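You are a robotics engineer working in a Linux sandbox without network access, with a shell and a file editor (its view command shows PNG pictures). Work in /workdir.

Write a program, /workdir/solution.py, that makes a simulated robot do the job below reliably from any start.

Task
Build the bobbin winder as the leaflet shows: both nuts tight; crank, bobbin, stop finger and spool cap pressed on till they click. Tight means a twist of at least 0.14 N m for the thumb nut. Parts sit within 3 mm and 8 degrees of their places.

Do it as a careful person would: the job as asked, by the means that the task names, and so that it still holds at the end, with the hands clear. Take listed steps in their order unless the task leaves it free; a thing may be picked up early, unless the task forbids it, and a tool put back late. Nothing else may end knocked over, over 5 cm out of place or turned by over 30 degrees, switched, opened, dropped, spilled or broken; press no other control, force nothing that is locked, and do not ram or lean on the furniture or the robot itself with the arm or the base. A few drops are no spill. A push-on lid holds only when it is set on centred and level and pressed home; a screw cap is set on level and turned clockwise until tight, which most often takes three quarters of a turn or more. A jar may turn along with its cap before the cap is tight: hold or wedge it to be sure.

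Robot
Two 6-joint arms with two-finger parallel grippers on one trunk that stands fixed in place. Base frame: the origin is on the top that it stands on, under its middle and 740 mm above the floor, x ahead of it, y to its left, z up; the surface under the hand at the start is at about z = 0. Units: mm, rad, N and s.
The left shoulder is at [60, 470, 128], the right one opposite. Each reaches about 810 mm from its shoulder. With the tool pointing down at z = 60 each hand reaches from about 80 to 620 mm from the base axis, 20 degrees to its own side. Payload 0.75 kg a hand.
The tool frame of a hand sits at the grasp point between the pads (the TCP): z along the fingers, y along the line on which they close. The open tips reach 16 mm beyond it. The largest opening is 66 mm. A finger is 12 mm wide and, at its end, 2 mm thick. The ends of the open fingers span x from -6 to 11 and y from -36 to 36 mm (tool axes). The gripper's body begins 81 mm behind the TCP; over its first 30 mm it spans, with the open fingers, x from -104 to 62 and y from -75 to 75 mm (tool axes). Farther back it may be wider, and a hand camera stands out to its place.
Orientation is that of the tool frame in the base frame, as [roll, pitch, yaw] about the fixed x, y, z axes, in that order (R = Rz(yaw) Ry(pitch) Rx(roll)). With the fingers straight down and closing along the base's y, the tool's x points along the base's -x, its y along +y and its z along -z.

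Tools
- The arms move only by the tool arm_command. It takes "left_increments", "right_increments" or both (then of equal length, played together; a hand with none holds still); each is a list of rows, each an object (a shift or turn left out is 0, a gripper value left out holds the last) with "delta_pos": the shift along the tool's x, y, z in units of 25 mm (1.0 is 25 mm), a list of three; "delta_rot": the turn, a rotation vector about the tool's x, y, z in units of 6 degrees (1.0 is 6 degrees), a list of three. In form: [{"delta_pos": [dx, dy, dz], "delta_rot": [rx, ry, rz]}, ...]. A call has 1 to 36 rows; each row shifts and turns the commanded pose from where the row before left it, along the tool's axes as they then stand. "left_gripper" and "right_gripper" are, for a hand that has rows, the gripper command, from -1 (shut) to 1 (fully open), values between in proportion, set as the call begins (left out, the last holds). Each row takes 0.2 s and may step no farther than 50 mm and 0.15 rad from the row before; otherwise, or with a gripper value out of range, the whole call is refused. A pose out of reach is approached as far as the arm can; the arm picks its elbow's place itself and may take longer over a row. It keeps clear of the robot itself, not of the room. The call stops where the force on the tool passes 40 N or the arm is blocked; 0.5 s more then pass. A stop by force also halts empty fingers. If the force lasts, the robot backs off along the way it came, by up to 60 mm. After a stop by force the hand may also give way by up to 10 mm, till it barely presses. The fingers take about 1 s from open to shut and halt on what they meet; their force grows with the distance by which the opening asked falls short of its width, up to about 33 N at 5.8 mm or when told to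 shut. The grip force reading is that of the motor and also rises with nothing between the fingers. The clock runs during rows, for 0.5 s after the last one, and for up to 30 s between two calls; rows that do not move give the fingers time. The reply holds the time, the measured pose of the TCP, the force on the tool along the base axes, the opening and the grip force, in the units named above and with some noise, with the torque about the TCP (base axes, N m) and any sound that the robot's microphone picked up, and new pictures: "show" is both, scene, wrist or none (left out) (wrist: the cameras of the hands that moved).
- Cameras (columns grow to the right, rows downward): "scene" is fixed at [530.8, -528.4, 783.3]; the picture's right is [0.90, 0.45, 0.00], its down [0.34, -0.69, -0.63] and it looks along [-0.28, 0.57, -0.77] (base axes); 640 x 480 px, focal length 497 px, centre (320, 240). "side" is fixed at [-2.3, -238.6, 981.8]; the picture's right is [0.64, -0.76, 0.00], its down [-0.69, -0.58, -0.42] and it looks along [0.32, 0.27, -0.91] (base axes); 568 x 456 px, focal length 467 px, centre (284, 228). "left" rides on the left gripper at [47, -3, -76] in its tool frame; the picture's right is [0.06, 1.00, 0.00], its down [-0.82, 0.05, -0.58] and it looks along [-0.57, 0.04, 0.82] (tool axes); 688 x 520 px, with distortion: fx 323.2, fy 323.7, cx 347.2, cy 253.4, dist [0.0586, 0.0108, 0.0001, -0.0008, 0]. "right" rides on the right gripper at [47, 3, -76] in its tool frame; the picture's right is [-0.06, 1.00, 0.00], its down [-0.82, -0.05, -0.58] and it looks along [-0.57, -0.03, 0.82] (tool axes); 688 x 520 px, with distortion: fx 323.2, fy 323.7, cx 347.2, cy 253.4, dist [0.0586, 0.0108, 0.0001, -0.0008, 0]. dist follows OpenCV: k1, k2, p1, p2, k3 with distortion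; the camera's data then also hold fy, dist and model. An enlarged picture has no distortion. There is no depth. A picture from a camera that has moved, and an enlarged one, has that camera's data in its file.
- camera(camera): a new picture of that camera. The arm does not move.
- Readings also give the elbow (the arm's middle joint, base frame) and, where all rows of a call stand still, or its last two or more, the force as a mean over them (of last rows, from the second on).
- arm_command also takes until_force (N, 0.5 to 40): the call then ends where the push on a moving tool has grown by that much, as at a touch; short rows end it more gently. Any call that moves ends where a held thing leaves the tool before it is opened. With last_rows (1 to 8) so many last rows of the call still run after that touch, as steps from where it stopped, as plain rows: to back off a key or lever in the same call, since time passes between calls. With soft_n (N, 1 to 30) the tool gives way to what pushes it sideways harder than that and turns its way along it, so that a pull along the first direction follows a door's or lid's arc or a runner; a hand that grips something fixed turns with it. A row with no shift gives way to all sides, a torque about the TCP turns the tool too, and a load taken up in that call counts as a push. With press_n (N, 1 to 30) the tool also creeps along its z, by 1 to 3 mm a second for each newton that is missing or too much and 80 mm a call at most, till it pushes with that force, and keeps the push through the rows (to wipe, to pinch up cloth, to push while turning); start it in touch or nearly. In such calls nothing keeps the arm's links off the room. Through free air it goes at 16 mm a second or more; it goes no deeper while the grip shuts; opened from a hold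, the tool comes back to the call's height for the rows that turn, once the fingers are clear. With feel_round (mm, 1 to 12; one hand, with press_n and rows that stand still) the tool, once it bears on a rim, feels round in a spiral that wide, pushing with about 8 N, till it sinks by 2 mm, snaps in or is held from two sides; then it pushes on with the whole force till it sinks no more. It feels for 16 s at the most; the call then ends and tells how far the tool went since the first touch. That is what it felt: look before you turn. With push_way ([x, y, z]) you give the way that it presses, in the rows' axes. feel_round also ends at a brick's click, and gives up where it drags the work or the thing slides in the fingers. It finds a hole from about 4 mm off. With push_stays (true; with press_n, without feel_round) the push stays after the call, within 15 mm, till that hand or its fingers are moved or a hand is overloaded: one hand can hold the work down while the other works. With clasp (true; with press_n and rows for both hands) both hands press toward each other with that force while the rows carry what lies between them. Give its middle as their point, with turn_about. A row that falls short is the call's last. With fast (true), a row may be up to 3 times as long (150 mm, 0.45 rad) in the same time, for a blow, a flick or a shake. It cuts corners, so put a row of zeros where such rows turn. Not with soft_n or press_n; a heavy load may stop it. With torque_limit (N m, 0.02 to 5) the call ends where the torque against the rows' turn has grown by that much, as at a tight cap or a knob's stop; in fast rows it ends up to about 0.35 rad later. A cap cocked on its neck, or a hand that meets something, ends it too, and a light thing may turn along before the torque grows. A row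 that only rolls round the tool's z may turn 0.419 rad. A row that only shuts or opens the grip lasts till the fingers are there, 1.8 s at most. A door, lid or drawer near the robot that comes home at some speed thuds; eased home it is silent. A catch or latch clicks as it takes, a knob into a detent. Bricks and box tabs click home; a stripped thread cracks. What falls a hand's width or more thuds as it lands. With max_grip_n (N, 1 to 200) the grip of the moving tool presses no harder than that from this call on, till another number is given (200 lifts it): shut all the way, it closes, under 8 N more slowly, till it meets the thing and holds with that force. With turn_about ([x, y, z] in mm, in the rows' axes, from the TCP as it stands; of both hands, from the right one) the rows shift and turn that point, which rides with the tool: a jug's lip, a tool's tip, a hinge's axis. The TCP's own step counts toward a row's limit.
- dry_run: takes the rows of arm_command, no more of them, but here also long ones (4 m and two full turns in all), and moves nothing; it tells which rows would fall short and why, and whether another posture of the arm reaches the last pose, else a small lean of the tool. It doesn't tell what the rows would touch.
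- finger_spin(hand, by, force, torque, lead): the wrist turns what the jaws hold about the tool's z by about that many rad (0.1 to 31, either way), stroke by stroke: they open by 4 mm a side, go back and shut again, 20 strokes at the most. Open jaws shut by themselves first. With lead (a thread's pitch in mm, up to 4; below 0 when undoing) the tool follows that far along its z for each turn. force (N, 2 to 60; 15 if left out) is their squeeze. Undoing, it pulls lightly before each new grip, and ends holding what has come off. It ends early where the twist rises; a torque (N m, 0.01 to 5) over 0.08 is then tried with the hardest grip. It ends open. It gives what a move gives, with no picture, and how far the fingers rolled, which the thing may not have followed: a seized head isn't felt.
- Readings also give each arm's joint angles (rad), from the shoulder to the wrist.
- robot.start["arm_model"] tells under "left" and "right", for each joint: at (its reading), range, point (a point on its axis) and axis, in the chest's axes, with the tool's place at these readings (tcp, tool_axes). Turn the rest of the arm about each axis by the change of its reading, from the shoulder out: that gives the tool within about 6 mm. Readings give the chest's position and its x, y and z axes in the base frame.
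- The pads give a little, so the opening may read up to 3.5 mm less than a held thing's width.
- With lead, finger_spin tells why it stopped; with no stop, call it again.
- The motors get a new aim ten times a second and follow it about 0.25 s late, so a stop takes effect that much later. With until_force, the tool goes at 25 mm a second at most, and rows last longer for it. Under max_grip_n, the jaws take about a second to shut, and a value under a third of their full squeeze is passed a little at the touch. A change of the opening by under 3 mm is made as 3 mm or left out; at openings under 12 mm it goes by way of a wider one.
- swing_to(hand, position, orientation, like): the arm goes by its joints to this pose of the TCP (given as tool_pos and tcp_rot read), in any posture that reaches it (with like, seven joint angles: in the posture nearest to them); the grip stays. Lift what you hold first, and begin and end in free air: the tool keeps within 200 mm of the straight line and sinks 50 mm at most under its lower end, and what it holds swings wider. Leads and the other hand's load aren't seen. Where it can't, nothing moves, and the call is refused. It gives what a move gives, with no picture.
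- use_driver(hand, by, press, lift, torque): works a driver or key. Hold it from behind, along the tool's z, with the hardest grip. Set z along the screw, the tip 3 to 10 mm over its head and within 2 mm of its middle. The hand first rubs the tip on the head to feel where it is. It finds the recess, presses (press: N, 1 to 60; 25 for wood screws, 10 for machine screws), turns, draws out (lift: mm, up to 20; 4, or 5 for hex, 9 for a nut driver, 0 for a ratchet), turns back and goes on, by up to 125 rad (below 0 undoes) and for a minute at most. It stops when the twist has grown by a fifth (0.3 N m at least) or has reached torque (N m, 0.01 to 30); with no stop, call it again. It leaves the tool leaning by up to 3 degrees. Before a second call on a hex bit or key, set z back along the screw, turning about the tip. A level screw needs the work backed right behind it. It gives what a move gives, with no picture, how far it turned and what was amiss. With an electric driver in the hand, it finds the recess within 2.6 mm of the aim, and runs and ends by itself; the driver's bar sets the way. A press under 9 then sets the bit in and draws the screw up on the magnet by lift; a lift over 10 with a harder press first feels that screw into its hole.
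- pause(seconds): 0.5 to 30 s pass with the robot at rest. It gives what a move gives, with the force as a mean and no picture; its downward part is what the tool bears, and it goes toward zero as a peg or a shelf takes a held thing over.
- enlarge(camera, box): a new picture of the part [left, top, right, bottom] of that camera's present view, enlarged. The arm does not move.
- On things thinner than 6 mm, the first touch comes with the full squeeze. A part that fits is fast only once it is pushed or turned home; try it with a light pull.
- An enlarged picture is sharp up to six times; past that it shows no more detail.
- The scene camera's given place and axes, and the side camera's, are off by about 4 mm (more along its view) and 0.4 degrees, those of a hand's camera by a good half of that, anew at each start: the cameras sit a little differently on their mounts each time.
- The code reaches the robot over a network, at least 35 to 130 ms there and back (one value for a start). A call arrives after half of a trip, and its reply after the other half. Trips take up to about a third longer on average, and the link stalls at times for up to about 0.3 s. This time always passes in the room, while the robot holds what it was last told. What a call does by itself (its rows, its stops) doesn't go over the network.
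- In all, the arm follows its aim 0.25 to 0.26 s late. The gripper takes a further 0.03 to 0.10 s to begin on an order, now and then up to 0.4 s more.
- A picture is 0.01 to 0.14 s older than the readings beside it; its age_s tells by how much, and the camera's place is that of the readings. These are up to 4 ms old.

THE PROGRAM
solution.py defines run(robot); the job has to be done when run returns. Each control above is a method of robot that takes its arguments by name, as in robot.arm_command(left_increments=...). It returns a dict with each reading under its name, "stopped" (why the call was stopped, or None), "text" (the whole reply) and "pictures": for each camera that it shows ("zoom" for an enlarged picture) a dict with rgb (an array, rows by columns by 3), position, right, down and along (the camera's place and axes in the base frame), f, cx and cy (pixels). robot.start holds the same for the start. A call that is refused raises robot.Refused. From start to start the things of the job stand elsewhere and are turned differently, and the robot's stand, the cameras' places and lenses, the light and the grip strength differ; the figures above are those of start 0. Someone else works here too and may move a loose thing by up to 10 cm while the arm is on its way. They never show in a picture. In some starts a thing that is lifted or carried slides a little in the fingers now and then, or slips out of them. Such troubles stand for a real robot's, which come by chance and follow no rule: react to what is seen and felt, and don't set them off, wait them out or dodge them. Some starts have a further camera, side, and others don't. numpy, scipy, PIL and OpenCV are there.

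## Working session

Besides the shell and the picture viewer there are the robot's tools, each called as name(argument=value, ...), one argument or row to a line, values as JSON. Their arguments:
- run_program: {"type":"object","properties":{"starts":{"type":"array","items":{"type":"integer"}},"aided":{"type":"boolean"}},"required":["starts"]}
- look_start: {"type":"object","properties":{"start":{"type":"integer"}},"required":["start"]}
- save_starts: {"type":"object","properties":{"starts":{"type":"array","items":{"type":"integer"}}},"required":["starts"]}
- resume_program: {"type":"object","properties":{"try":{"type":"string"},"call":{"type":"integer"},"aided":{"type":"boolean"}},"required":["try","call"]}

Start 0 reads:
clock: 0.0
left_tool_pos: [326.7, 137.3, 213.6]
left_tcp_rot: [3.133, -0.009, 3.14]
left_ft_force: [0.3, 0.4, 0.6]
left_ft_torque: [0.02, -0.03, 0.01]
left_width: 65.9
left_grasp_force: 0.2
left_joint angles: [0.895, 0.239, 0.0, 1.304, 0.002, 1.611, 0.894]
left_elbow: [141.1, 369.0, 405.0]
right_tool_pos: [276.8, -87.2, 273.1]
right_tcp_rot: [-3.131, -0.007, -3.142]
right_ft_force: [-0.3, 0.4, -0.1]
right_ft_torque: [-0.01, 0.0, -0.05]
right_width: 65.9
right_grasp_force: 0.0
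right_joint angles: [1.056, 0.33, 0.0, 0.97, 0.002, 1.855, 1.054]
right_elbow: [135.9, -336.0, 393.0]
chest position: [-0.2, -0.0, 128.1]
chest axes: [[1.0, 0.0, 0.0], [0.0, 1.0, 0.0], [0.0, 0.0, 1.0]]
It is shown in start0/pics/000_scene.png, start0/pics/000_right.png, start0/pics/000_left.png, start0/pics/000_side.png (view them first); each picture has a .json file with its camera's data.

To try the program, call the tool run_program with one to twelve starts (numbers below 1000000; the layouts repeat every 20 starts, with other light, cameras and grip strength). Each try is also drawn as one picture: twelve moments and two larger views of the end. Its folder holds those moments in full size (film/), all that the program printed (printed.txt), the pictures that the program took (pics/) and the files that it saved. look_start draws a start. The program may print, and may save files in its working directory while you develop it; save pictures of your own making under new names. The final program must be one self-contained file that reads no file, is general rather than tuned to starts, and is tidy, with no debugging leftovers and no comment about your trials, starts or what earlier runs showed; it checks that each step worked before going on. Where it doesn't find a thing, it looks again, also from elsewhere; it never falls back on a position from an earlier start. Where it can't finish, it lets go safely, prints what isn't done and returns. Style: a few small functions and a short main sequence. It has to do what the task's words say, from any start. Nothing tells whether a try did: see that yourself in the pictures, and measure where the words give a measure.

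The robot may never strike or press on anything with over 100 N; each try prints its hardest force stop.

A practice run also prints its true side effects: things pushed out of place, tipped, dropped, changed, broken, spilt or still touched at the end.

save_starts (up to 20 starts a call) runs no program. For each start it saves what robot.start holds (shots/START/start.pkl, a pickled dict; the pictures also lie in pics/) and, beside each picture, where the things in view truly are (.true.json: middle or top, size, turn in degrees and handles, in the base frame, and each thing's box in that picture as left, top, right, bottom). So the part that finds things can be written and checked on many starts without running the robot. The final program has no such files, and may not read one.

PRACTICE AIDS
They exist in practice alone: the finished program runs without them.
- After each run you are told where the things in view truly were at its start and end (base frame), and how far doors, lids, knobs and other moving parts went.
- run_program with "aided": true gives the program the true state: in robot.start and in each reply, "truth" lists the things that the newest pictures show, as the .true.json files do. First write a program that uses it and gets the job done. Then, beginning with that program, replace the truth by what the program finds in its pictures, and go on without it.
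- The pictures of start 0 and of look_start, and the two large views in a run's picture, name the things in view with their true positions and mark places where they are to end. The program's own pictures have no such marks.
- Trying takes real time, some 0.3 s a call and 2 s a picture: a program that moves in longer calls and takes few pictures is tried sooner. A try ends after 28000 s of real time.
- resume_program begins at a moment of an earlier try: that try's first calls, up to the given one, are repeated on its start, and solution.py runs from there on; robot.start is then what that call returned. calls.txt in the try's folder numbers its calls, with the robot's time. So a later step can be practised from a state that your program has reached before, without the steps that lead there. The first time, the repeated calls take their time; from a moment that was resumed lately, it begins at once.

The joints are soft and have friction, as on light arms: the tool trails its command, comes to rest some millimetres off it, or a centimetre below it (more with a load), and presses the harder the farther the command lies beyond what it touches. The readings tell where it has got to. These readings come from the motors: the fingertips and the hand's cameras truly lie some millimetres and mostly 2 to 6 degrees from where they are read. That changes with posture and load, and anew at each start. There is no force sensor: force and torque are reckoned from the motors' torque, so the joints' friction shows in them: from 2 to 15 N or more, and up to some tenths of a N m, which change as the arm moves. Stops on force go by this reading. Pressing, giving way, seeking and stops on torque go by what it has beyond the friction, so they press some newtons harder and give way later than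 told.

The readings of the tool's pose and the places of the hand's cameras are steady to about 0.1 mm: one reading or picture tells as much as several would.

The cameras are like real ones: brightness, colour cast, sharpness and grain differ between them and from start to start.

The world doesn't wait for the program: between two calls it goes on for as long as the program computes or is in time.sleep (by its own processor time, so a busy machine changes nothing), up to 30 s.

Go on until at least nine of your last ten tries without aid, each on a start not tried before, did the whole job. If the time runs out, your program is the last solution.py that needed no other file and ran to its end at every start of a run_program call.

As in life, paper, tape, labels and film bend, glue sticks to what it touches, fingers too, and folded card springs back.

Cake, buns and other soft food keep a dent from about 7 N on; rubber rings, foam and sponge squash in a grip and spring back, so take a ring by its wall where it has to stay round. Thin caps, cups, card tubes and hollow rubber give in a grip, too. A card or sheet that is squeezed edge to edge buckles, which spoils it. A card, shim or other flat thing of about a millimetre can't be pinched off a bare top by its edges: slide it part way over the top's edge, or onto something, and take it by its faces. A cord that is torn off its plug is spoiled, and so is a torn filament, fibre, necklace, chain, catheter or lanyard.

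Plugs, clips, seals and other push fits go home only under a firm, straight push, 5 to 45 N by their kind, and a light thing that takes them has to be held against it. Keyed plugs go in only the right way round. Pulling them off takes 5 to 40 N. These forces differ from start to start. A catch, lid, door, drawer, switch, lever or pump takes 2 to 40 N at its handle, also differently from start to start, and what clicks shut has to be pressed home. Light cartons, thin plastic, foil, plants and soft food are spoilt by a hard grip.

```bash
cd /workdir; ls -laR . | head -50; nproc; free -g; python3 -c "import cv2, scipy, numpy; print(cv2.__version__, scipy.__version__, numpy.__version__)"
```

```text
.:
total 16
drwxr-xr-x  4 agent agent 4096 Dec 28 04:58 .
drwxr-xr-x 22 root  root  4096 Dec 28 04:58 ..
drwxr-xr-x  2 agent agent 4096 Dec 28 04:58 pics
drwxr-xr-x  3 agent agent 4096 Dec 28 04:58 start0

./pics:
total 8
drwxr-xr-x 2 agent agent 4096 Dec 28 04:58 .
drwxr-xr-x 4 agent agent 4096 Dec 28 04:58 ..

./start0:
total 12
drwxr-xr-x 3 agent agent 4096 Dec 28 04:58 .
drwxr-xr-x 4 agent agent 4096 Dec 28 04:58 ..
drwxr-xr-x 2 agent agent 4096 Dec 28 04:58 pics

./start0/pics:
total 1740
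drwxr-xr-x 2 agent agent   4096 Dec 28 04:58 .
drwxr-xr-x 3 agent agent   4096 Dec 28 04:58 ..
-rw-r--r-- 1 agent agent    271 Jan  1  1970 000_left.json
-rw-r--r-- 1 agent agent 367979 Jan  1  1970 000_left.png
-rw-r--r-- 1 agent agent    275 Jan  1  1970 000_right.json
-rw-r--r-- 1 agent agent 527614 Jan  1  1970 000_right.png
-rw-r--r-- 1 agent agent    195 Jan  1  1970 000_scene.json
-rw-r--r-- 1 agent agent 493472 Jan  1  1970 000_scene.png
-rw-r--r-- 1 agent agent    195 Jan  1  1970 000_side.json
-rw-r--r-- 1 agent agent 362670 Jan  1  1970 000_side.png
2
               total        used        free      shared  buff/cache   available
Mem:               3           0           3           0           0           3
Swap:              0           0           0
4.12.0 1.16.1 2.3.5
```

View /workdir/start0/pics/000_scene.png

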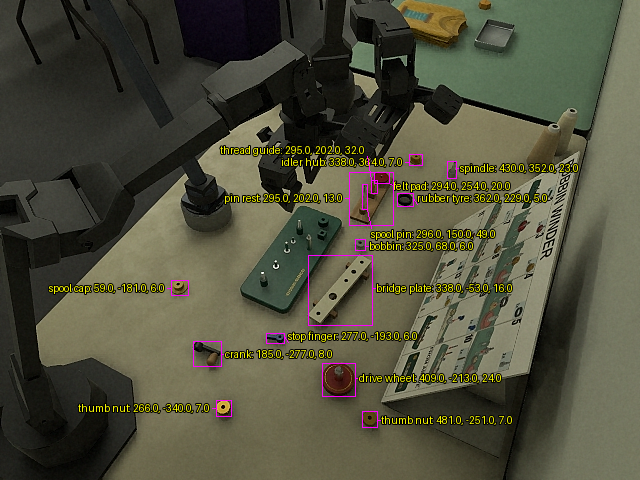

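View /workdir/start0/pics/000_right.png

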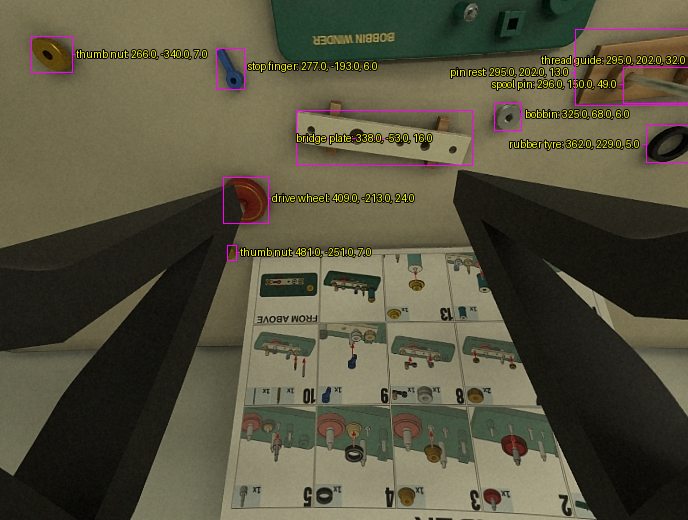

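View /workdir/start0/pics/000_left.png

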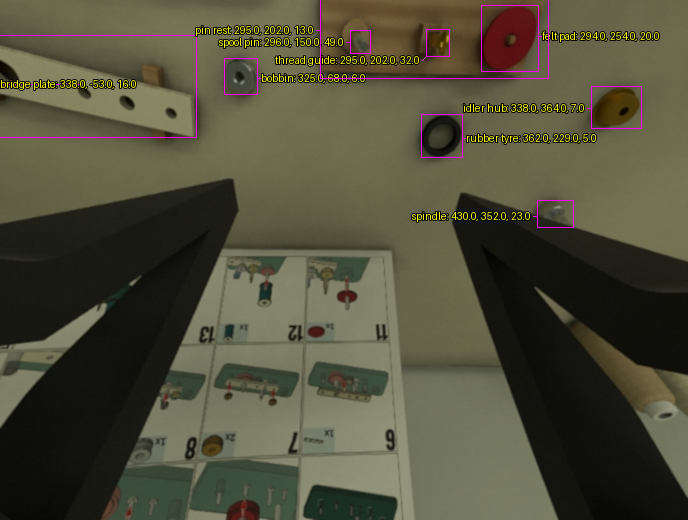

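View /workdir/start0/pics/000_side.png

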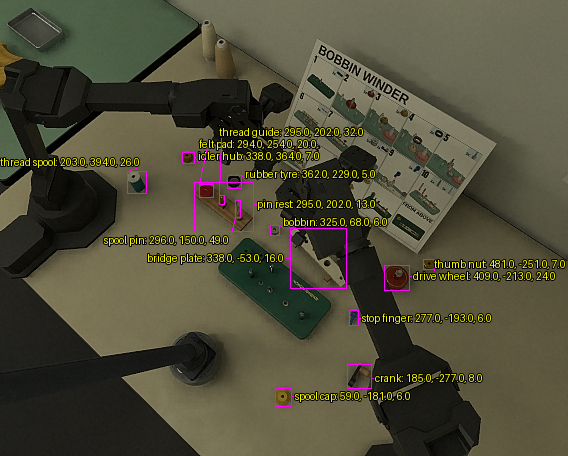

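save_starts(
  starts=[0,1,2,3,4,5,6,7,8,9,10,11,12,13,14,15,16,17,18,19],
)

```text
shots/0: start.pkl, pics/000_scene.true.json, pics/000_right.true.json, pics/000_left.true.json, pics/000_side.true.json
shots/1: start.pkl, pics/000_scene.true.json, pics/000_right.true.json, pics/000_left.true.json, pics/000_side.true.json
shots/2: start.pkl, pics/000_scene.true.json, pics/000_right.true.json, pics/000_left.true.json, pics/000_side.true.json
shots/3: start.pkl, pics/000_scene.true.json, pics/000_right.true.json, pics/000_left.true.json, pics/000_side.true.json
shots/4: start.pkl, pics/000_scene.true.json, pics/000_right.true.json, pics/000_left.true.json, pics/000_side.true.json
shots/5: start.pkl, pics/000_scene.true.json, pics/000_right.true.json, pics/000_left.true.json, pics/000_side.true.json
shots/6: start.pkl, pics/000_scene.true.json, pics/000_right.true.json, pics/000_left.true.json, pics/000_side.true.json
shots/7: start.pkl, pics/000_scene.true.json, pics/000_right.true.json, pics/000_left.true.json, pics/000_side.true.json
shots/8: start.pkl, pics/000_scene.true.json, pics/000_right.true.json, pics/000_left.true.json, pics/000_side.true.json
shots/9: start.pkl, pics/000_scene.true.json, pics/000_right.true.json, pics/000_left.true.json, pics/000_side.true.json
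shots/10: start.pkl, pics/000_scene.true.json, pics/000_right.true.json, pics/000_left.true.json, pics/000_side.true.json
shots/11: start.pkl, pics/000_scene.true.json, pics/000_right.true.json, pics/000_left.true.json, pics/000_side.true.json
shots/12: start.pkl, pics/000_scene.true.json, pics/000_right.true.json, pics/000_left.true.json, pics/000_side.true.json
shots/13: start.pkl, pics/000_scene.true.json, pics/000_right.true.json, pics/000_left.true.json, pics/000_side.true.json
shots/14: start.pkl, pics/000_scene.true.json, pics/000_right.true.json, pics/000_left.true.json, pics/000_side.true.json
shots/15: start.pkl, pics/000_scene.true.json, pics/000_right.true.json, pics/000_left.true.json, pics/000_side.true.json
shots/16: start.pkl, pics/000_scene.true.json, pics/000_right.true.json, pics/000_left.true.json, pics/000_side.true.json
shots/17: start.pkl, pics/000_scene.true.json, pics/000_right.true.json, pics/000_left.true.json, pics/000_side.true.json
shots/18: start.pkl, pics/000_scene.true.json, pics/000_right.true.json, pics/000_left.true.json, pics/000_side.true.json
shots/19: start.pkl, pics/000_scene.true.json, pics/000_right.true.json, pics/000_left.true.json, pics/000_side.true.json
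```

```bash
cd /workdir; cat start0/pics/*.json; ls shots shots/0 shots/0/pics; cat shots/0/pics/*scene*.true.json
```

```text
{"position": [280.3, 134.1, 289.7], "right": [-0.0581, 0.9982, 0.01], "down": [0.8214, 0.0421, 0.5688], "along": [0.5673, 0.0412, -0.8225], "f": 323.2, "cx": 347.2, "cy": 253.4, "fy": 323.7, "dist": [0.0586, 0.0108, 0.0001, -0.0008, 0], "model": "radial", "age_s": 0.127}{"position": [230.4, -83.2, 348.3], "right": [0.0595, 0.9982, -0.0109], "down": [0.8204, -0.0428, 0.5703], "along": [0.5688, -0.0429, -0.8214], "f": 323.2, "cx": 347.2, "cy": 253.4, "fy": 323.7, "dist": [0.0586, 0.0108, 0.0001, -0.0008, 0], "model": "radial", "age_s": 0.117}{"position": [530.8, -528.4, 783.3], "right": [0.8954, 0.4452, 0.0], "down": [0.3446, -0.6931, -0.6331], "along": [-0.2819, 0.5669, -0.7741], "f": 497.4, "cx": 320.0, "cy": 240.0, "age_s": 0.128}{"position": [-2.3, -238.6, 981.8], "right": [0.6449, -0.7643, 0.0], "down": [-0.6925, -0.5843, -0.4231], "along": [0.3234, 0.2728, -0.9061], "f": 467.0, "cx": 284.0, "cy": 228.0, "age_s": 0.134}shots:
0
1
10
11
12
13
14
15
16
17
18
19
2
3
4
5
6
7
8
9

shots/0:
pics
start.pkl

shots/0/pics:
000_left.json
000_left.png
000_left.true.json
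000_right.json
000_right.png
000_right.true.json
000_scene.json
000_scene.png
000_scene.true.json
000_side.json
000_side.png
000_side.true.json
{"time_s": 0.0, "things": [{"name": "drive wheel", "centre": [409.0, -213.0, 24.0], "size": [54.0, 54.0, 48.0], "yaw": -56.0, "tilt": 0, "foot_top_z": [0.0, 48.0], "box": [322, 363, 355, 396]}, {"name": "idler hub", "centre": [338.0, 364.0, 7.0], "size": [29.0, 29.0, 14.0], "yaw": 83.0, "tilt": 0, "foot_top_z": [0.0, 14.0], "box": [409, 154, 422, 165]}, {"name": "rubber tyre", "centre": [362.0, 229.0, 5.0], "size": [32.0, 32.0, 9.0], "yaw": -157.0, "tilt": 0, "foot_top_z": [0.0, 9.0], "box": [397, 193, 413, 206]}, {"name": "spindle", "centre": [430.0, 352.0, 23.0], "size": [18.0, 18.0, 45.0], "yaw": 24.0, "tilt": 0, "foot_top_z": [0.0, 45.0], "box": [447, 161, 456, 178]}, {"name": "bridge plate", "centre": [338.0, -53.0, 16.0], "size": [170.0, 28.0, 8.0], "yaw": -100.0, "tilt": 0, "foot_top_z": [12.0, 20.0], "box": [308, 255, 372, 325]}, {"name": "spool pin", "centre": [296.0, 150.0, 49.0], "size": [6.0, 6.0, 82.0], "yaw": -89.0, "tilt": 0, "foot_top_z": [8.0, 90.0], "box": [362, 184, 367, 209]}, {"name": "felt pad", "centre": [294.0, 254.0, 20.0], "size": [34.0, 34.0, 4.0], "yaw": -89.0, "tilt": 0, "foot_top_z": [18.0, 22.0], "box": [374, 172, 389, 183]}, {"name": "thread spool", "centre": [203.0, 394.0, 26.0], "size": [30.0, 30.0, 52.0], "yaw": -97.0, "tilt": 0, "foot_top_z": [0.0, 52.0]}, {"name": "thread guide", "centre": [295.0, 202.0, 32.0], "size": [6.0, 14.0, 48.0], "yaw": -89.0, "tilt": 0, "foot_top_z": [8.0, 56.0], "box": [371, 180, 377, 193]}, {"name": "thumb nut", "centre": [481.0, -251.0, 7.0], "size": [22.0, 22.0, 13.0], "yaw": 100.0, "tilt": 0, "foot_top_z": [0.0, 13.0], "box": [362, 411, 377, 427]}, {"name": "thumb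 nut", "centre": [266.0, -340.0, 7.0], "size": [22.0, 22.0, 13.0], "yaw": 145.0, "tilt": 0, "foot_top_z": [0.0, 13.0], "box": [216, 400, 231, 416]}, {"name": "crank", "centre": [185.0, -277.0, 8.0], "size": [49.0, 18.0, 29.0], "yaw": 6.0, "tilt": 87, "foot_top_z": [-3.0, 20.0], "box": [193, 341, 221, 366]}, {"name": "bobbin", "centre": [325.0, 68.0, 6.0], "size": [21.0, 21.0, 12.0], "yaw": 76.0, "tilt": 0, "foot_top_z": [0.0, 12.0], "box": [355, 239, 365, 250]}, {"name": "stop finger", "centre": [277.0, -193.0, 6.0], "size": [14.0, 31.0, 11.0], "yaw": -72.0, "tilt": 0, "foot_top_z": [0.0, 11.0], "box": [266, 333, 284, 343]}, {"name": "spool cap", "centre": [59.0, -181.0, 6.0], "size": [32.0, 32.0, 12.0], "yaw": -130.0, "tilt": 0, "foot_top_z": [0.0, 12.0], "box": [171, 280, 188, 295]}, {"name": "pin rest", "centre": [295.0, 202.0, 13.0], "size": [150.0, 44.0, 26.0], "yaw": -89.0, "tilt": 0, "foot_top_z": [0.0, 26.0], "box": [349, 172, 393, 225]}]}
```

```bash
cd /workdir; python3 -c "
import pickle, numpy as np
d=pickle.load(open('shots/0/start.pkl','rb'))
for k,v in d.items():
    if k=='pictures':
        for c,p in v.items(): print(c,{a:(b.shape if a=='rgb' else b) for a,b in p.items()})
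    else: print(k,':',v)
"
python3 - <<'E'
import cv2, numpy as np, os
for cam in ['scene']:
    for g in range(2):
        ims=[cv2.resize(cv2.imread(f'/workdir/shots/{i}/pics/000_{cam}.png'),(640,480)) for i in range(g*10,g*10+9)]
        m=np.vstack([np.hstack(ims[r*3:r*3+3]) for r in range(3)])
        cv2.imwrite(f'/tmp/m_{cam}{g}.png',m)
E
pip list 2>/dev/null; which gcc g++ cc
```

```text
stopped : None
text : clock: 0.0
left_tool_pos: [326.7, 137.3, 213.6]
left_tcp_rot: [3.133, -0.009, 3.14]
left_ft_force: [0.3, 0.4, 0.6]
left_ft_torque: [0.02, -0.03, 0.01]
left_width: 65.9
left_grasp_force: 0.2
left_joint angles: [0.895, 0.239, 0.0, 1.304, 0.002, 1.611, 0.894]
left_elbow: [141.1, 369.0, 405.0]
right_tool_pos: [276.8, -87.2, 273.1]
right_tcp_rot: [-3.131, -0.007, -3.142]
right_ft_force: [-0.3, 0.4, -0.1]
right_ft_torque: [-0.01, 0.0, -0.05]
right_width: 65.9
right_grasp_force: 0.0
right_joint angles: [1.056, 0.33, 0.0, 0.97, 0.002, 1.855, 1.054]
right_elbow: [135.9, -336.0, 393.0]
chest position: [-0.2, -0.0, 128.1]
chest axes: [[1.0, 0.0, 0.0], [0.0, 1.0, 0.0], [0.0, 0.0, 1.0]]
clock : 0.0
left_tool_pos : [326.7, 137.3, 213.6]
left_tcp_rot : [3.133, -0.009, 3.14]
left_ft_force : [0.3, 0.4, 0.6]
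left_ft_torque : [0.02, -0.03, 0.01]
left_width : 65.9
left_grasp_force : 0.2
left_joint angles : [0.895, 0.239, 0.0, 1.304, 0.002, 1.611, 0.894]
left_elbow : [141.1, 369.0, 405.0]
right_tool_pos : [276.8, -87.2, 273.1]
right_tcp_rot : [-3.131, -0.007, -3.142]
right_ft_force : [-0.3, 0.4, -0.1]
right_ft_torque : [-0.01, 0.0, -0.05]
right_width : 65.9
right_grasp_force : 0.0
right_joint angles : [1.056, 0.33, 0.0, 0.97, 0.002, 1.855, 1.054]
right_elbow : [135.9, -336.0, 393.0]
chest position : [-0.2, -0.0, 128.1]
chest axes : [[1.0, 0.0, 0.0], [0.0, 1.0, 0.0], [0.0, 0.0, 1.0]]
scene {'position': array([ 530.8, -528.4,  783.3]), 'right': array([0.8954, 0.4452, 0.    ]), 'down': array([ 0.3446, -0.6931, -0.6331]), 'along': array([-0.2819,  0.5669, -0.7741]), 'f': 497.4, 'cx': 320.0, 'cy': 240.0, 'age_s': 0.128, 'rgb': (480, 640, 3)}
right {'position': array([230.4, -83.2, 348.3]), 'right': array([ 0.0595,  0.9982, -0.0109]), 'down': array([ 0.8204, -0.0428,  0.5703]), 'along': array([ 0.5688, -0.0429, -0.8214]), 'f': 323.2, 'cx': 347.2, 'cy': 253.4, 'fy': 323.7, 'dist': array([ 0.0586,  0.0108,  0.0001, -0.0008,  0.    ]), 'model': 'radial', 'age_s': 0.117, 'rgb': (520, 688, 3)}
left {'position': array([280.3, 134.1, 289.7]), 'right': array([-0.0581,  0.9982,  0.01  ]), 'down': array([0.8214, 0.0421, 0.5688]), 'along': array([ 0.5673,  0.0412, -0.8225]), 'f': 323.2, 'cx': 347.2, 'cy': 253.4, 'fy': 323.7, 'dist': array([ 0.0586,  0.0108,  0.0001, -0.0008,  0.    ]), 'model': 'radial', 'age_s': 0.127, 'rgb': (520, 688, 3)}
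side {'position': array([  -2.3, -238.6,  981.8]), 'right': array([ 0.6449, -0.7643,  0.    ]), 'down': array([-0.6925, -0.5843, -0.4231]), 'along': array([ 0.3234,  0.2728, -0.9061]), 'f': 467.0, 'cx': 284.0, 'cy': 228.0, 'age_s': 0.134, 'rgb': (456, 568, 3)}
arm_model : {'left': {'at': [0.89466, 0.23981, 0.0, 1.30446, 0.00122, 1.61059, 0.89291], 'range': [[-3.05433, 3.05433], [-1.81514, 1.22173], [0.0, 0.0], [0.03491, 3.10669], [-3.05433, 3.05433], [-1.8326, 2.19911], [-3.05433, 3.05433]], 'point': [[60.0, 470.0, -48.0], [60.0, 470.0, 0.0], [60.0, 470.0, 0.0], [140.8, 369.3, 277.3], [265.9, 213.3, 282.6], [328.4, 135.4, 285.3], [327.5, 136.4, 180.5]], 'axis': [[0.0, 0.0, -1.0], [0.78, 0.6257, 0.0], [0.0, 0.0, 0.0], [0.78, 0.6257, 0.0], [-0.6255, 0.7798, -0.0265], [0.7801, 0.6257, -0.0013], [0.0093, -0.0096, 0.9999]], 'slides': [False, False, False, False, False, False, False], 'tcp': [326.7, 137.3, 85.5], 'tool_axes': [[-1.0, 0.001, 0.0085], [0.0011, 1.0, 0.0096], [-0.0085, 0.0096, -0.9999]]}, 'right': {'at': [1.0554, 0.33004, 0.0, 0.97005, 0.0014, 1.85459, 1.05435], 'range': [[-3.05433, 3.05433], [-1.81514, 1.22173], [0.0, 0.0], [0.03491, 3.10669], [-3.05433, 3.05433], [-1.8326, 2.19911], [-3.05433, 3.05433]], 'point': [[60.0, -470.0, -48.0], [60.0, -470.0, 0.0], [60.0, -470.0, 0.0], [135.7, -336.4, 264.5], [230.7, -168.7, 318.0], [278.2, -84.9, 344.8], [277.4, -86.0, 240.0]], 'axis': [[0.0, 0.0, 1.0], [-0.8701, 0.4929, 0.0], [0.0, 0.0, 0.0], [-0.8701, 0.4929, 0.0], [0.4749, 0.8384, 0.2674], [-0.8703, 0.4926, 0.0013], [-0.0075, -0.0107, -0.9999]], 'slides': [False, False, False, False, False, False, False], 'tcp': [276.7, -87.0, 145.0], 'tool_axes': [[-1.0, -0.0006, 0.0068], [-0.0007, 0.9999, -0.0107], [-0.0068, -0.0107, -0.9999]]}}which: no gcc in (/usr/local/sbin:/usr/local/bin:/usr/sbin:/usr/bin:/sbin:/bin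)
which: no g++ in (/usr/local/sbin:/usr/local/bin:/usr/sbin:/usr/bin:/sbin:/bin)
which: no cc in (/usr/local/sbin:/usr/local/bin:/usr/sbin:/usr/bin:/sbin:/bin)
```

View /tmp/m_scene0.png

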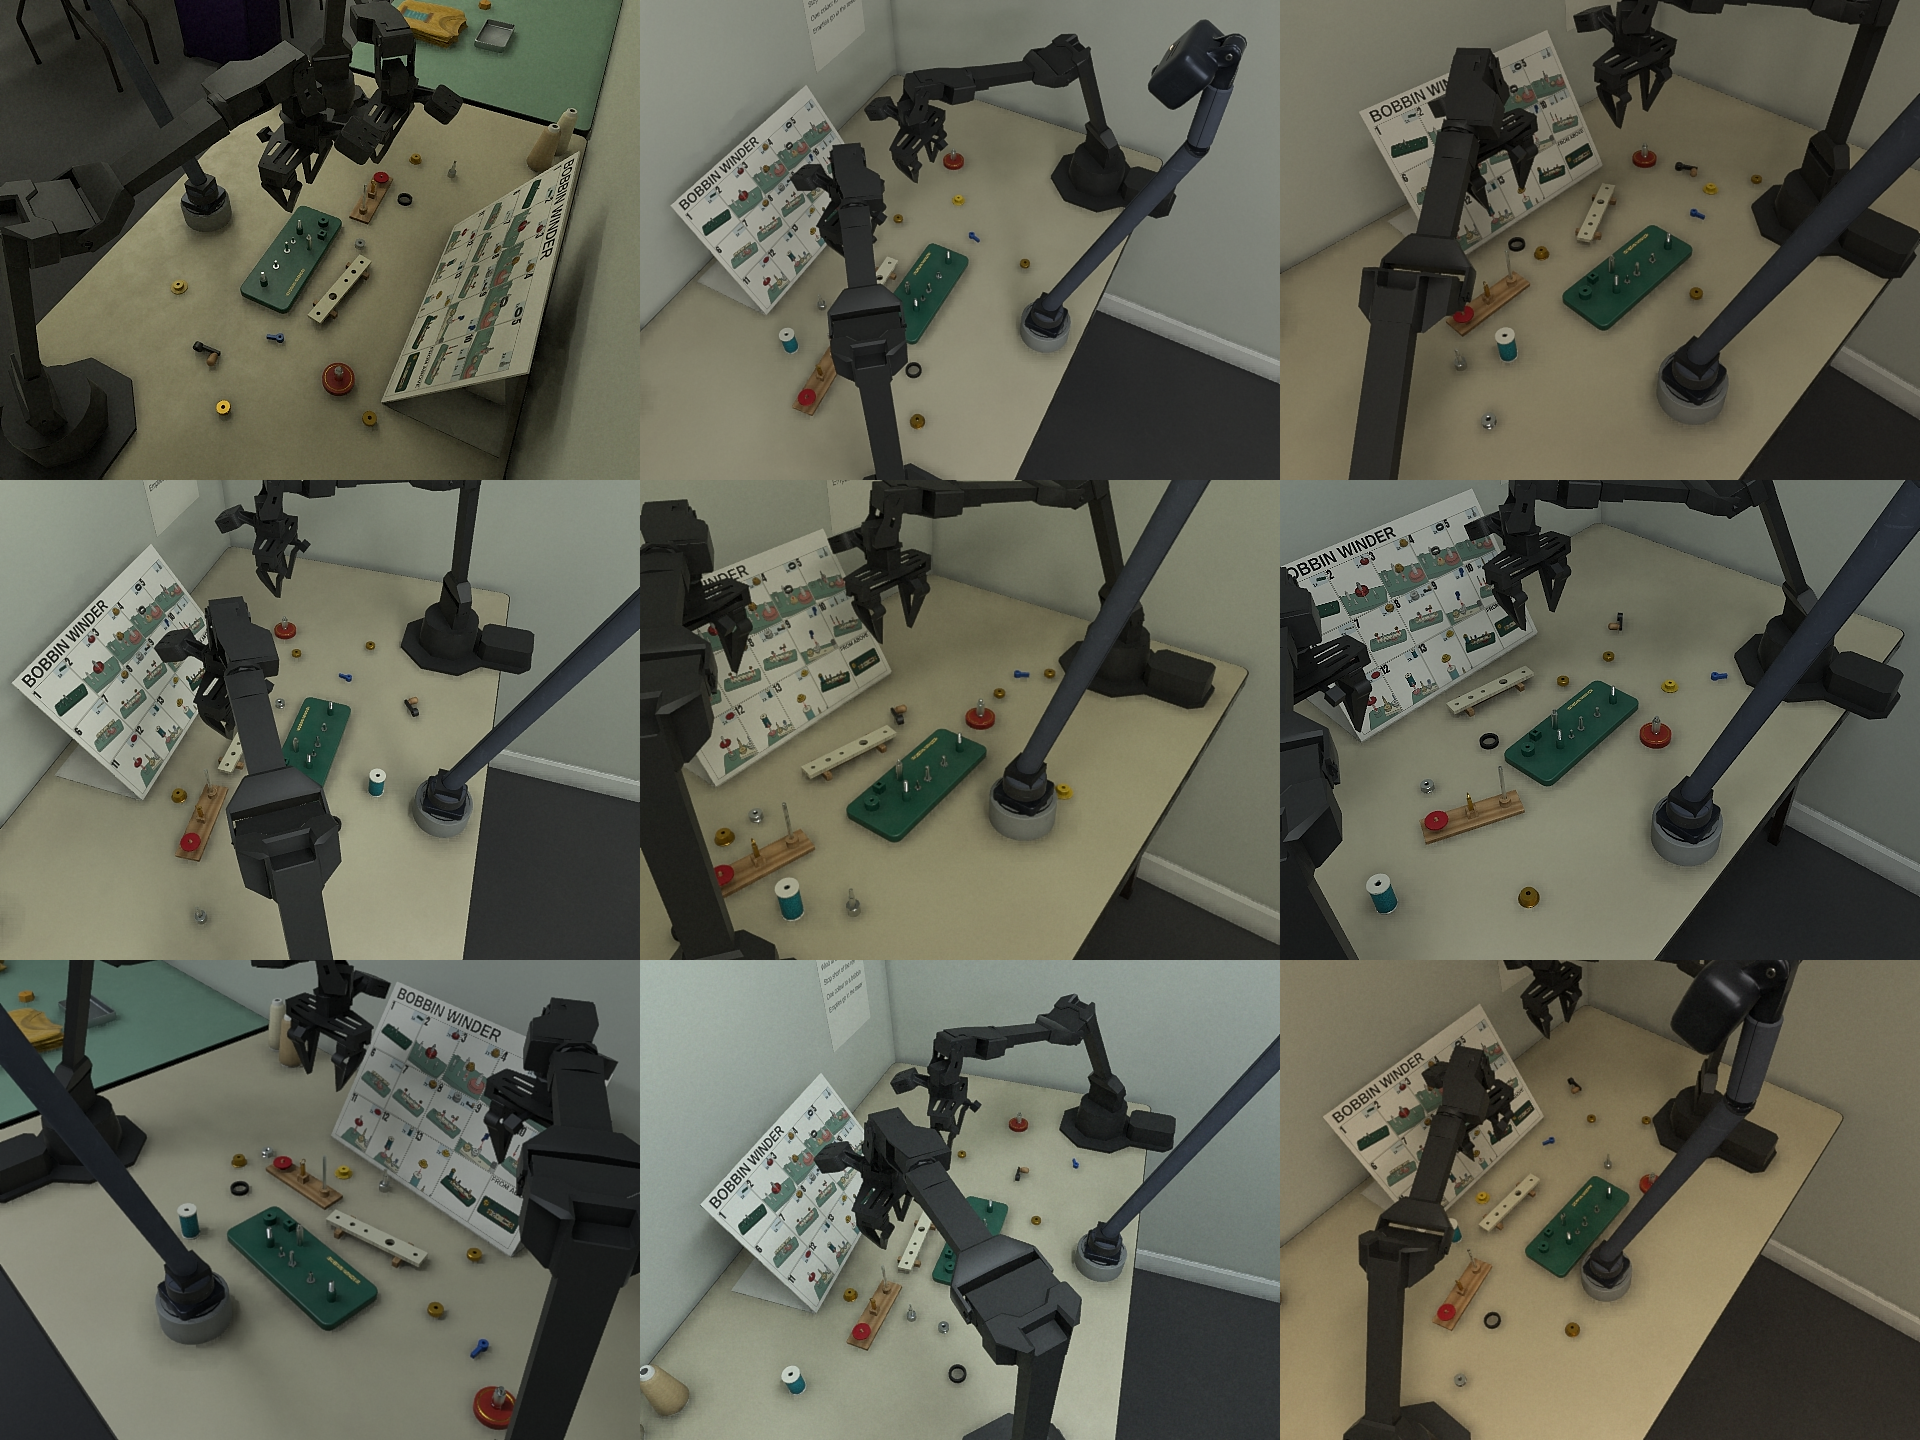

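```bash
cd /workdir; cat > solution.py <<'E'
import numpy as np, cv2, pickle, time, sys, os
def run(robot):
    print(sys.version, os.getcwd(), os.cpu_count())
    print([a for a in dir(robot) if not a.startswith('_')])
    print(robot.start.keys())
    if 'truth' in robot.start: print(robot.start['truth'])
    # raise right hand, look at the leaflet
    r=robot.arm_command(right_increments=[{"delta_pos":[-0.5,0,0],"delta_rot":[0,-1,0]}]*4, show='wrist')
    print(r['text'])
    for box in [[200,100,500,330],[200,250,500,480]]:
        r=robot.enlarge(camera='right',box=box)
        print(r['text']); print({k:(v.shape if k=='rgb' else v) for k,v in r['pictures']['zoom'].items()})
    for box in [[280,30,400,130],[380,60,500,170],[280,100,400,200],[360,140,480,260]]:
        r=robot.enlarge(camera='side',box=box)
        print(r['text']); print({k:(v.shape if k=='rgb' else v) for k,v in r['pictures']['zoom'].items()})
E
```

```text
(no output)
```

run_program(
  starts=[0],
  aided=true,
)

```text
start 0: the program ran to its end; ended at 2 s after 7 calls; force stops 0; side effects: none; picture: runs/002_start0/film.png
truly, at the start (base frame, mm): drive wheel middle [409.0, -213.0, 24.0], turned -56.0 degrees; idler hub middle [338.0, 364.0, 7.0], turned 83.0 degrees; rubber tyre middle [362.0, 229.0, 5.0], turned -157.0 degrees; spindle middle [430.0, 352.0, 23.0], turned 24.0 degrees; bridge plate middle [338.0, -53.0, 16.0], turned -100.0 degrees; spool pin middle [296.0, 150.0, 49.0], turned -89.0 degrees; felt pad middle [294.0, 254.0, 20.0], turned -89.0 degrees; thread spool middle [203.0, 394.0, 26.0], turned -97.0 degrees; thread guide middle [295.0, 202.0, 32.0], turned -89.0 degrees; thumb nut middle [481.0, -251.0, 7.0], turned 100.0 degrees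; thumb nut middle [266.0, -340.0, 7.0], turned 145.0 degrees; crank middle [185.0, -277.0, 8.0], turned 6.0 degrees; bobbin middle [325.0, 68.0, 6.0], turned 76.0 degrees; stop finger middle [277.0, -193.0, 6.0], turned -72.0 degrees; spool cap middle [59.0, -181.0, 6.0], turned -130.0 degrees; pin rest middle [295.0, 202.0, 13.0], turned -89.0 degrees
truly, at the end (base frame, mm): drive wheel middle [409.0, -213.0, 24.0], turned -56.0 degrees; idler hub middle [338.0, 364.0, 7.0], turned 83.0 degrees; rubber tyre middle [362.0, 229.0, 5.0], turned -157.0 degrees; spindle middle [430.0, 352.0, 23.0], turned 24.0 degrees; bridge plate middle [338.0, -53.0, 16.0], turned -100.0 degrees; spool pin middle [296.0, 150.0, 49.0], turned -89.0 degrees; felt pad middle [294.0, 254.0, 20.0], turned -89.0 degrees; thread spool middle [203.0, 394.0, 26.0], turned -97.0 degrees; thread guide middle [295.0, 202.0, 32.0], turned -89.0 degrees; thumb nut middle [481.0, -251.0, 7.0], turned 100.0 degrees; thumb nut middle [266.0, -340.0, 7.0], turned 145.0 degrees; crank middle [185.0, -277.0, 8.0], turned 6.0 degrees; bobbin middle [325.0, 68.0, 6.0], turned 76.0 degrees; stop finger middle [277.0, -193.0, 6.0], turned -72.0 degrees; spool cap middle [59.0, -181.0, 6.0], turned -130.0 degrees; pin rest middle [295.0, 202.0, 13.0], turned -89.0 degrees
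 [3.131, -0.007, 3.14]
left_ft_force: [-1.5, 1.9, -0.5]
left_ft_torque: [-0.11, -0.04, -0.04]
left_width: 65.9
left_grasp_force: 0.0
left_joint angles: [0.895, 0.239, 0.0, 1.304, -0.002, 1.611, 0.894]
left_elbow: [141.1, 369.0, 405.0]
right_tool_pos: [327.4, -83.5, 270.2]
right_tcp_rot: [-3.108, 0.393, -3.131]
right_ft_force: [7.0, 13.8, 6.2]
right_ft_torque: [-0.17, 0.16, -0.05]
right_width: 65.9
right_grasp_force: 0.0
right_joint angles: [1.117, 0.286, 0.0, 1.098, -0.363, 1.604, 1.073]
right_elbow: [121.9, -343.1, 398.7]
right joints allow a turn about the tool's z of: [1.92, -4.014]
chest position: [-0.2, -0.0, 128.1]
chest axes: [[1.0, 0.0, 0.0], [0.0, 1.0, 0.0], [0.0, 0.0, 1.0]]
2.27 times; it has an f, cx and cy of its own
{'position': array([255.4, -78.9, 321.6]), 'right': array([ 0.0577,  0.9983, -0.0065]), 'down': array([ 0.5324, -0.0252,  0.8462]), 'along': array([ 0.8445, -0.0523, -0.5329]), 'f': 733.4, 'cx': 337.4, 'cy': 342.9, 'age_s': 0.127, 'rgb': (516, 688, 3)}
2.31 times; it has an f, cx and cy of its own
{'position': array([255.3, -78.9, 321.6]), 'right': array([ 0.0575,  0.9983, -0.0064]), 'down': array([ 0.5318, -0.0252,  0.8465]), 'along': array([ 0.8449, -0.0521, -0.5323]), 'f': 747.2, 'cx': 337.4, 'cy': 7.9, 'age_s': 0.13, 'rgb': (516, 688, 3)}
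4.56 times; it has an f, cx and cy of its own
{'position': array([  -2.3, -238.6,  981.8]), 'right': array([ 0.6449, -0.7643,  0.    ]), 'down': array([-0.6925, -0.5843, -0.4231]), 'along': array([ 0.3234,  0.2728, -0.9061]), 'f': 2129.4, 'cx': 28.6, 'cy': 902.9, 'age_s': 0.108, 'rgb': (456, 568, 3)}
4.15 times; it has an f, cx and cy of its own
{'position': array([  -2.3, -238.6,  981.8]), 'right': array([ 0.6449, -0.7643,  0.    ]), 'down': array([-0.6925, -0.5843, -0.4231]), 'along': array([ 0.3234,  0.2728, -0.9061]), 'f': 1935.8, 'cx': -362.7, 'cy': 696.4, 'age_s': 0.125, 'rgb': (456, 568, 3)}
4.56 times; it has an f, cx and cy of its own
{'position': array([  -2.3, -238.6,  981.8]), 'right': array([ 0.6449, -0.7643,  0.    ]), 'down': array([-0.6925, -0.5843, -0.4231]), 'along': array([ 0.3234,  0.2728, -0.9061]), 'f': 2129.4, 'cx': 28.6, 'cy': 583.7, 'age_s': 0.108, 'rgb': (456, 568, 3)}
3.80 times; it has an f, cx and cy of its own
{'position': array([  -2.3, -238.6,  981.8]), 'right': array([ 0.6449, -0.7643,  0.    ]), 'down': array([-0.6925, -0.5843, -0.4231]), 'along': array([ 0.3234,  0.2728, -0.9061]), 'f': 1774.5, 'cx': -232.8, 'cy': 334.4, 'age_s': 0.115, 'rgb': (456, 568, 3)}
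```

```bash
cd /workdir; ls -R runs/002_start0; head -c 3000 runs/002_start0/printed.txt; cat runs/002_start0/calls.txt
```

```text
runs/002_start0:
calls.txt
film
film.png
pics
printed.txt
solution.py

runs/002_start0/film:
00_0s.png
01_0s.png
02_0s.png
03_0s.png
04_0s.png
05_0s.png
06_2s.png
07_2s.png
08_2s.png
09_2s.png
10_2s.png
11_2s.png

runs/002_start0/pics:
000_left.json
000_left.png
000_right.json
000_right.png
000_scene.json
000_scene.png
000_side.json
000_side.png
001_right.json
001_right.png
002_zoom.json
002_zoom.png
003_zoom.json
003_zoom.png
004_zoom.json
004_zoom.png
005_zoom.json
005_zoom.png
006_zoom.json
006_zoom.png
007_zoom.json
007_zoom.png
3.13.15 (main, Aug  5 2026, 12:25:43) [GCC 15.3.0] /workdir/runs/002_start0 2
['Refused', 'start']
dict_keys(['stopped', 'text', 'clock', 'left_tool_pos', 'left_tcp_rot', 'left_ft_force', 'left_ft_torque', 'left_width', 'left_grasp_force', 'left_joint angles', 'left_elbow', 'right_tool_pos', 'right_tcp_rot', 'right_ft_force', 'right_ft_torque', 'right_width', 'right_grasp_force', 'right_joint angles', 'right_elbow', 'chest position', 'chest axes', 'truth', 'pictures', 'arm_model'])
[{'name': 'drive wheel', 'centre': [409.0, -213.0, 24.0], 'size': [54.0, 54.0, 48.0], 'yaw': -56.0, 'tilt': 0, 'foot_top_z': [0.0, 48.0]}, {'name': 'idler hub', 'centre': [338.0, 364.0, 7.0], 'size': [29.0, 29.0, 14.0], 'yaw': 83.0, 'tilt': 0, 'foot_top_z': [0.0, 14.0]}, {'name': 'rubber tyre', 'centre': [362.0, 229.0, 5.0], 'size': [32.0, 32.0, 9.0], 'yaw': -157.0, 'tilt': 0, 'foot_top_z': [0.0, 9.0]}, {'name': 'spindle', 'centre': [430.0, 352.0, 23.0], 'size': [18.0, 18.0, 45.0], 'yaw': 24.0, 'tilt': 0, 'foot_top_z': [0.0, 45.0]}, {'name': 'bridge plate', 'centre': [338.0, -53.0, 16.0], 'size': [170.0, 28.0, 8.0], 'yaw': -100.0, 'tilt':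 0, 'foot_top_z': [12.0, 20.0]}, {'name': 'spool pin', 'centre': [296.0, 150.0, 49.0], 'size': [6.0, 6.0, 82.0], 'yaw': -89.0, 'tilt': 0, 'foot_top_z': [8.0, 90.0]}, {'name': 'felt pad', 'centre': [294.0, 254.0, 20.0], 'size': [34.0, 34.0, 4.0], 'yaw': -89.0, 'tilt': 0, 'foot_top_z': [18.0, 22.0]}, {'name': 'thread spool', 'centre': [203.0, 394.0, 26.0], 'size': [30.0, 30.0, 52.0], 'yaw': -97.0, 'tilt': 0, 'foot_top_z': [0.0, 52.0]}, {'name': 'thread guide', 'centre': [295.0, 202.0, 32.0], 'size': [6.0, 14.0, 48.0], 'yaw': -89.0, 'tilt': 0, 'foot_top_z': [8.0, 56.0]}, {'name': 'thumb nut', 'centre': [481.0, -251.0, 7.0], 'size': [22.0, 22.0, 13.0], 'yaw': 100.0, 'tilt': 0, 'foot_top_z': [0.0, 13.0]}, {'name': 'thumb nut', 'centre': [266.0, -340.0, 7.0], 'size': [22.0, 22.0, 13.0], 'yaw': 145.0, 'tilt': 0, 'foot_top_z': [0.0, 13.0]}, {'name': 'crank', 'centre': [185.0, -277.0, 8.0], 'size': [49.0, 18.0, 29.0], 'yaw': 6.0, 'tilt': 87, 'foot_top_z': [-3.0, 20.0]}, {'name': 'bobbin', 'centre': [325.0, 68.0, 6.0], 'size': [21.0, 21.0, 12.0], 'yaw': 76.0, 'tilt': 0, 'foot_top_z': [0.0, 12.0]}, {'name': 'stop finger', 'centre': [277.0, -193.0, 6.0], 'size': [14.0, 31.0, 11.0], 'yaw': -72.0, 'tilt': 0, 'foot_top_z': [0.0, 11.0]}, {'name': 'spool cap', 'centre': [59.0, -181.0, 6.0], 'size': [32.0, 32.0, 12.0], 'yaw': -130.0, 'tilt': 0, 'foot_top_z': [0.0, 12.0]}, {'name': 'pin rest', 'centre': [295.0, 202.0, 13.0], 'size': [150.0, 44.0, 26.0], 'yaw': -89.0, 'tilt': 0, 'foot_top_z': [0.0, 26.0]}]
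clock: 1.5
left_tool_pos: [327.0, 137.5, 213.7]
left_tcp_rot: [3.131, -0.007, 3.14]
left_ft_force: [-1.5, 1.9, -0.5]
left_ft_torque: [-0.11, -0.04, -0.04]
left_width: 65.9
left_grasp_force: 0.0
left_joint angles: [0.895, 0.239, 0.0, 1.304, -0.002, 1.611, 0.894]
left_elbow: [141.1, 369.0, 405.0]
right_tool_pos: [327.4, -83.5, 270.2]
right_tcp_rot: [-3.101 1.5 s arm_command
2 1.6 s enlarge
3 1.7 s enlarge
4 1.7 s enlarge
5 1.8 s enlarge
6 1.8 s enlarge
7 1.9 s enlarge
```

View /workdir/runs/002_start0/film.png

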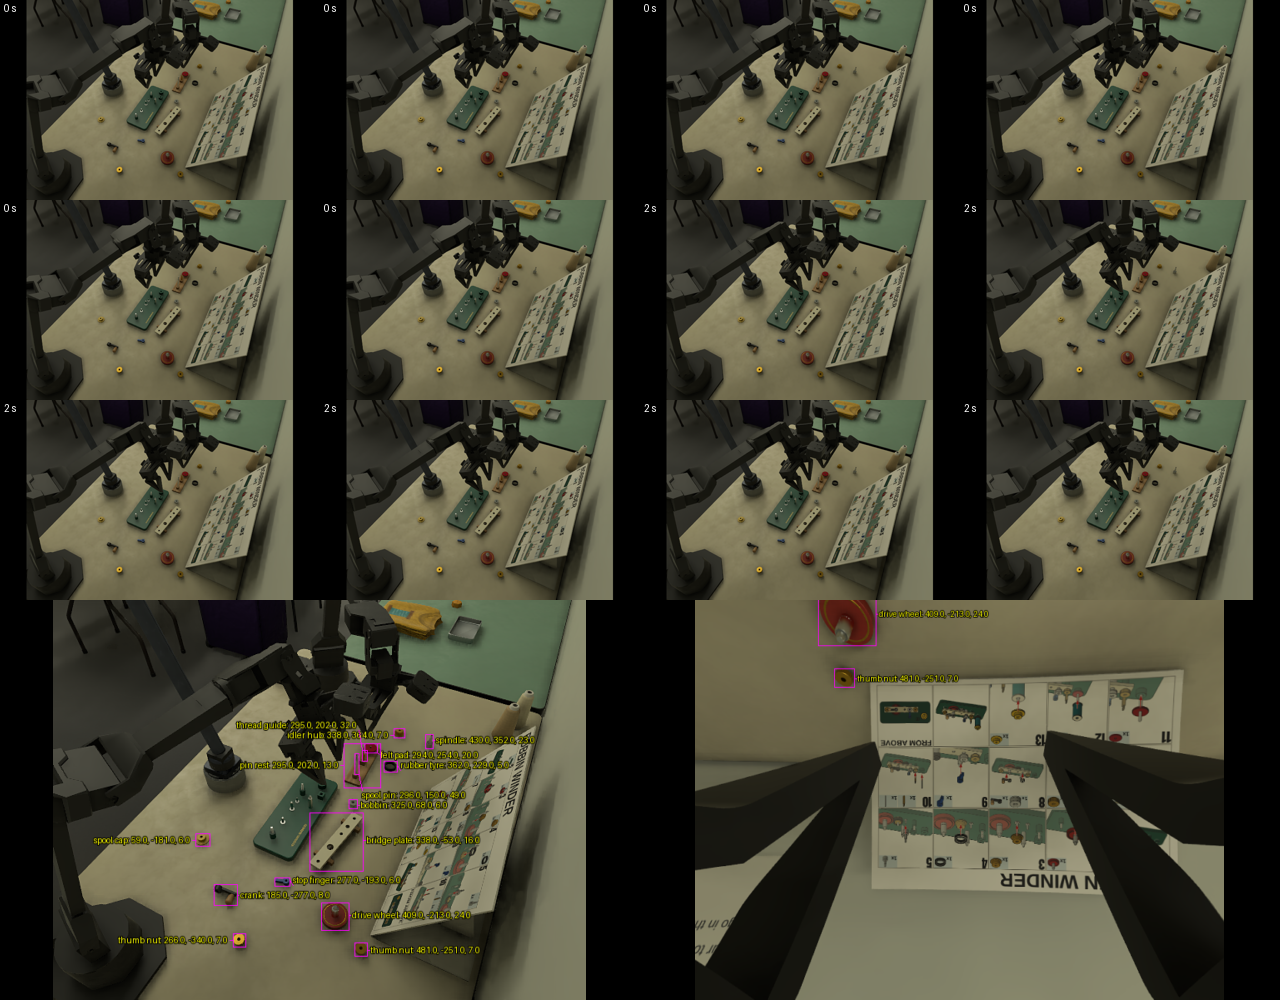

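```bash
cd /workdir; cat > solution.py <<'E'
import numpy as np, cv2, pickle, time, sys, os
def run(robot):
    r=robot.arm_command(right_increments=[{"delta_pos":[-0.5,0.2,0],"delta_rot":[0,-1.1,0]}]*9, left_increments=[{"delta_pos":[0.3,0.6,-0.2]}]*9, show='wrist')
    print(r['text'])
E
```

```text
(no output)
```

run_program(
  starts=[0],
)

```text
start 0: the program ran to its end; ended at 2 s after 1 calls; force stops 0; side effects: none; picture: runs/003_start0/film.png
truly, at the start (base frame, mm): drive wheel middle [409.0, -213.0, 24.0], turned -56.0 degrees; idler hub middle [338.0, 364.0, 7.0], turned 83.0 degrees; rubber tyre middle [362.0, 229.0, 5.0], turned -157.0 degrees; spindle middle [430.0, 352.0, 23.0], turned 24.0 degrees; bridge plate middle [338.0, -53.0, 16.0], turned -100.0 degrees; spool pin middle [296.0, 150.0, 49.0], turned -89.0 degrees; felt pad middle [294.0, 254.0, 20.0], turned -89.0 degrees; thread spool middle [203.0, 394.0, 26.0], turned -97.0 degrees; thread guide middle [295.0, 202.0, 32.0], turned -89.0 degrees; thumb nut middle [481.0, -251.0, 7.0], turned 100.0 degrees; thumb nut middle [266.0, -340.0, 7.0], turned 145.0 degrees; crank middle [185.0, -277.0, 8.0], turned 6.0 degrees; bobbin middle [325.0, 68.0, 6.0], turned 76.0 degrees; stop finger middle [277.0, -193.0, 6.0], turned -72.0 degrees; spool cap middle [59.0, -181.0, 6.0], turned -130.0 degrees; pin rest middle [295.0, 202.0, 13.0], turned -89.0 degrees
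truly, at the end (base frame, mm): drive wheel middle [409.0, -213.0, 24.0], turned -56.0 degrees; idler hub middle [338.0, 364.0, 7.0], turned 83.0 degrees; rubber tyre middle [362.0, 229.0, 5.0], turned -157.0 degrees; spindle middle [430.0, 352.0, 23.0], turned 24.0 degrees; bridge plate middle [338.0, -53.0, 16.0], turned -100.0 degrees; spool pin middle [296.0, 150.0, 49.0], turned -89.0 degrees; felt pad middle [294.0, 254.0, 20.0], turned -89.0 degrees; thread spool middle [203.0, 394.0, 26.0], turned -97.0 degrees; thread guide middle [295.0, 202.0, 32.0], turned -89.0 degrees; thumb nut middle [481.0, -251.0, 7.0], turned 100.0 degrees; thumb nut middle [266.0, -340.0, 7.0], turned 145.0 degrees; crank middle [185.0, -277.0, 8.0], turned 6.0 degrees; bobbin middle [325.0, 68.0, 6.0], turned 76.0 degrees; stop finger middle [277.0, -193.0, 6.0], turned -72.0 degrees; spool cap middle [59.0, -181.0, 6.0], turned -130.0 degrees; pin rest middle [295.0, 202.0, 13.0], turned -89.0 degrees
clock: 2.4
left_tool_pos: [262.4, 268.6, 258.1]
left_tcp_rot: [3.133, -0.009, 3.14]
left_ft_force: [5.5, -5.8, 2.5]
left_ft_torque: [-0.14, -0.2, 0.0]
left_width: 65.9
left_grasp_force: 0.1
left_joint angles: [0.784, -0.232, 0.0, 1.723, 0.0, 1.663, 0.78]
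left_elbow: [52.0, 478.0, 434.0]
right_tool_pos: [371.9, -43.0, 323.1]
right_tcp_rot: [-3.138, 1.025, -3.14]
right_ft_force: [1.7, 3.9, 4.0]
right_ft_torque: [-0.16, 0.13, -0.19]
right_width: 65.9
right_grasp_force: 0.0
right_joint angles: [1.251, 0.325, 0.0, 1.133, -0.979, 1.363, 1.302]
right_elbow: [108.0, -325.9, 393.0]
left joints allow a turn about the tool's z of: [3.84, -2.269]
right joints allow a turn about the tool's z of: [1.745, -4.363]
chest position: [-0.2, -0.0, 128.1]
chest axes: [[1.0, 0.0, 0.0], [0.0, 1.0, 0.0], [0.0, 0.0, 1.0]]
```

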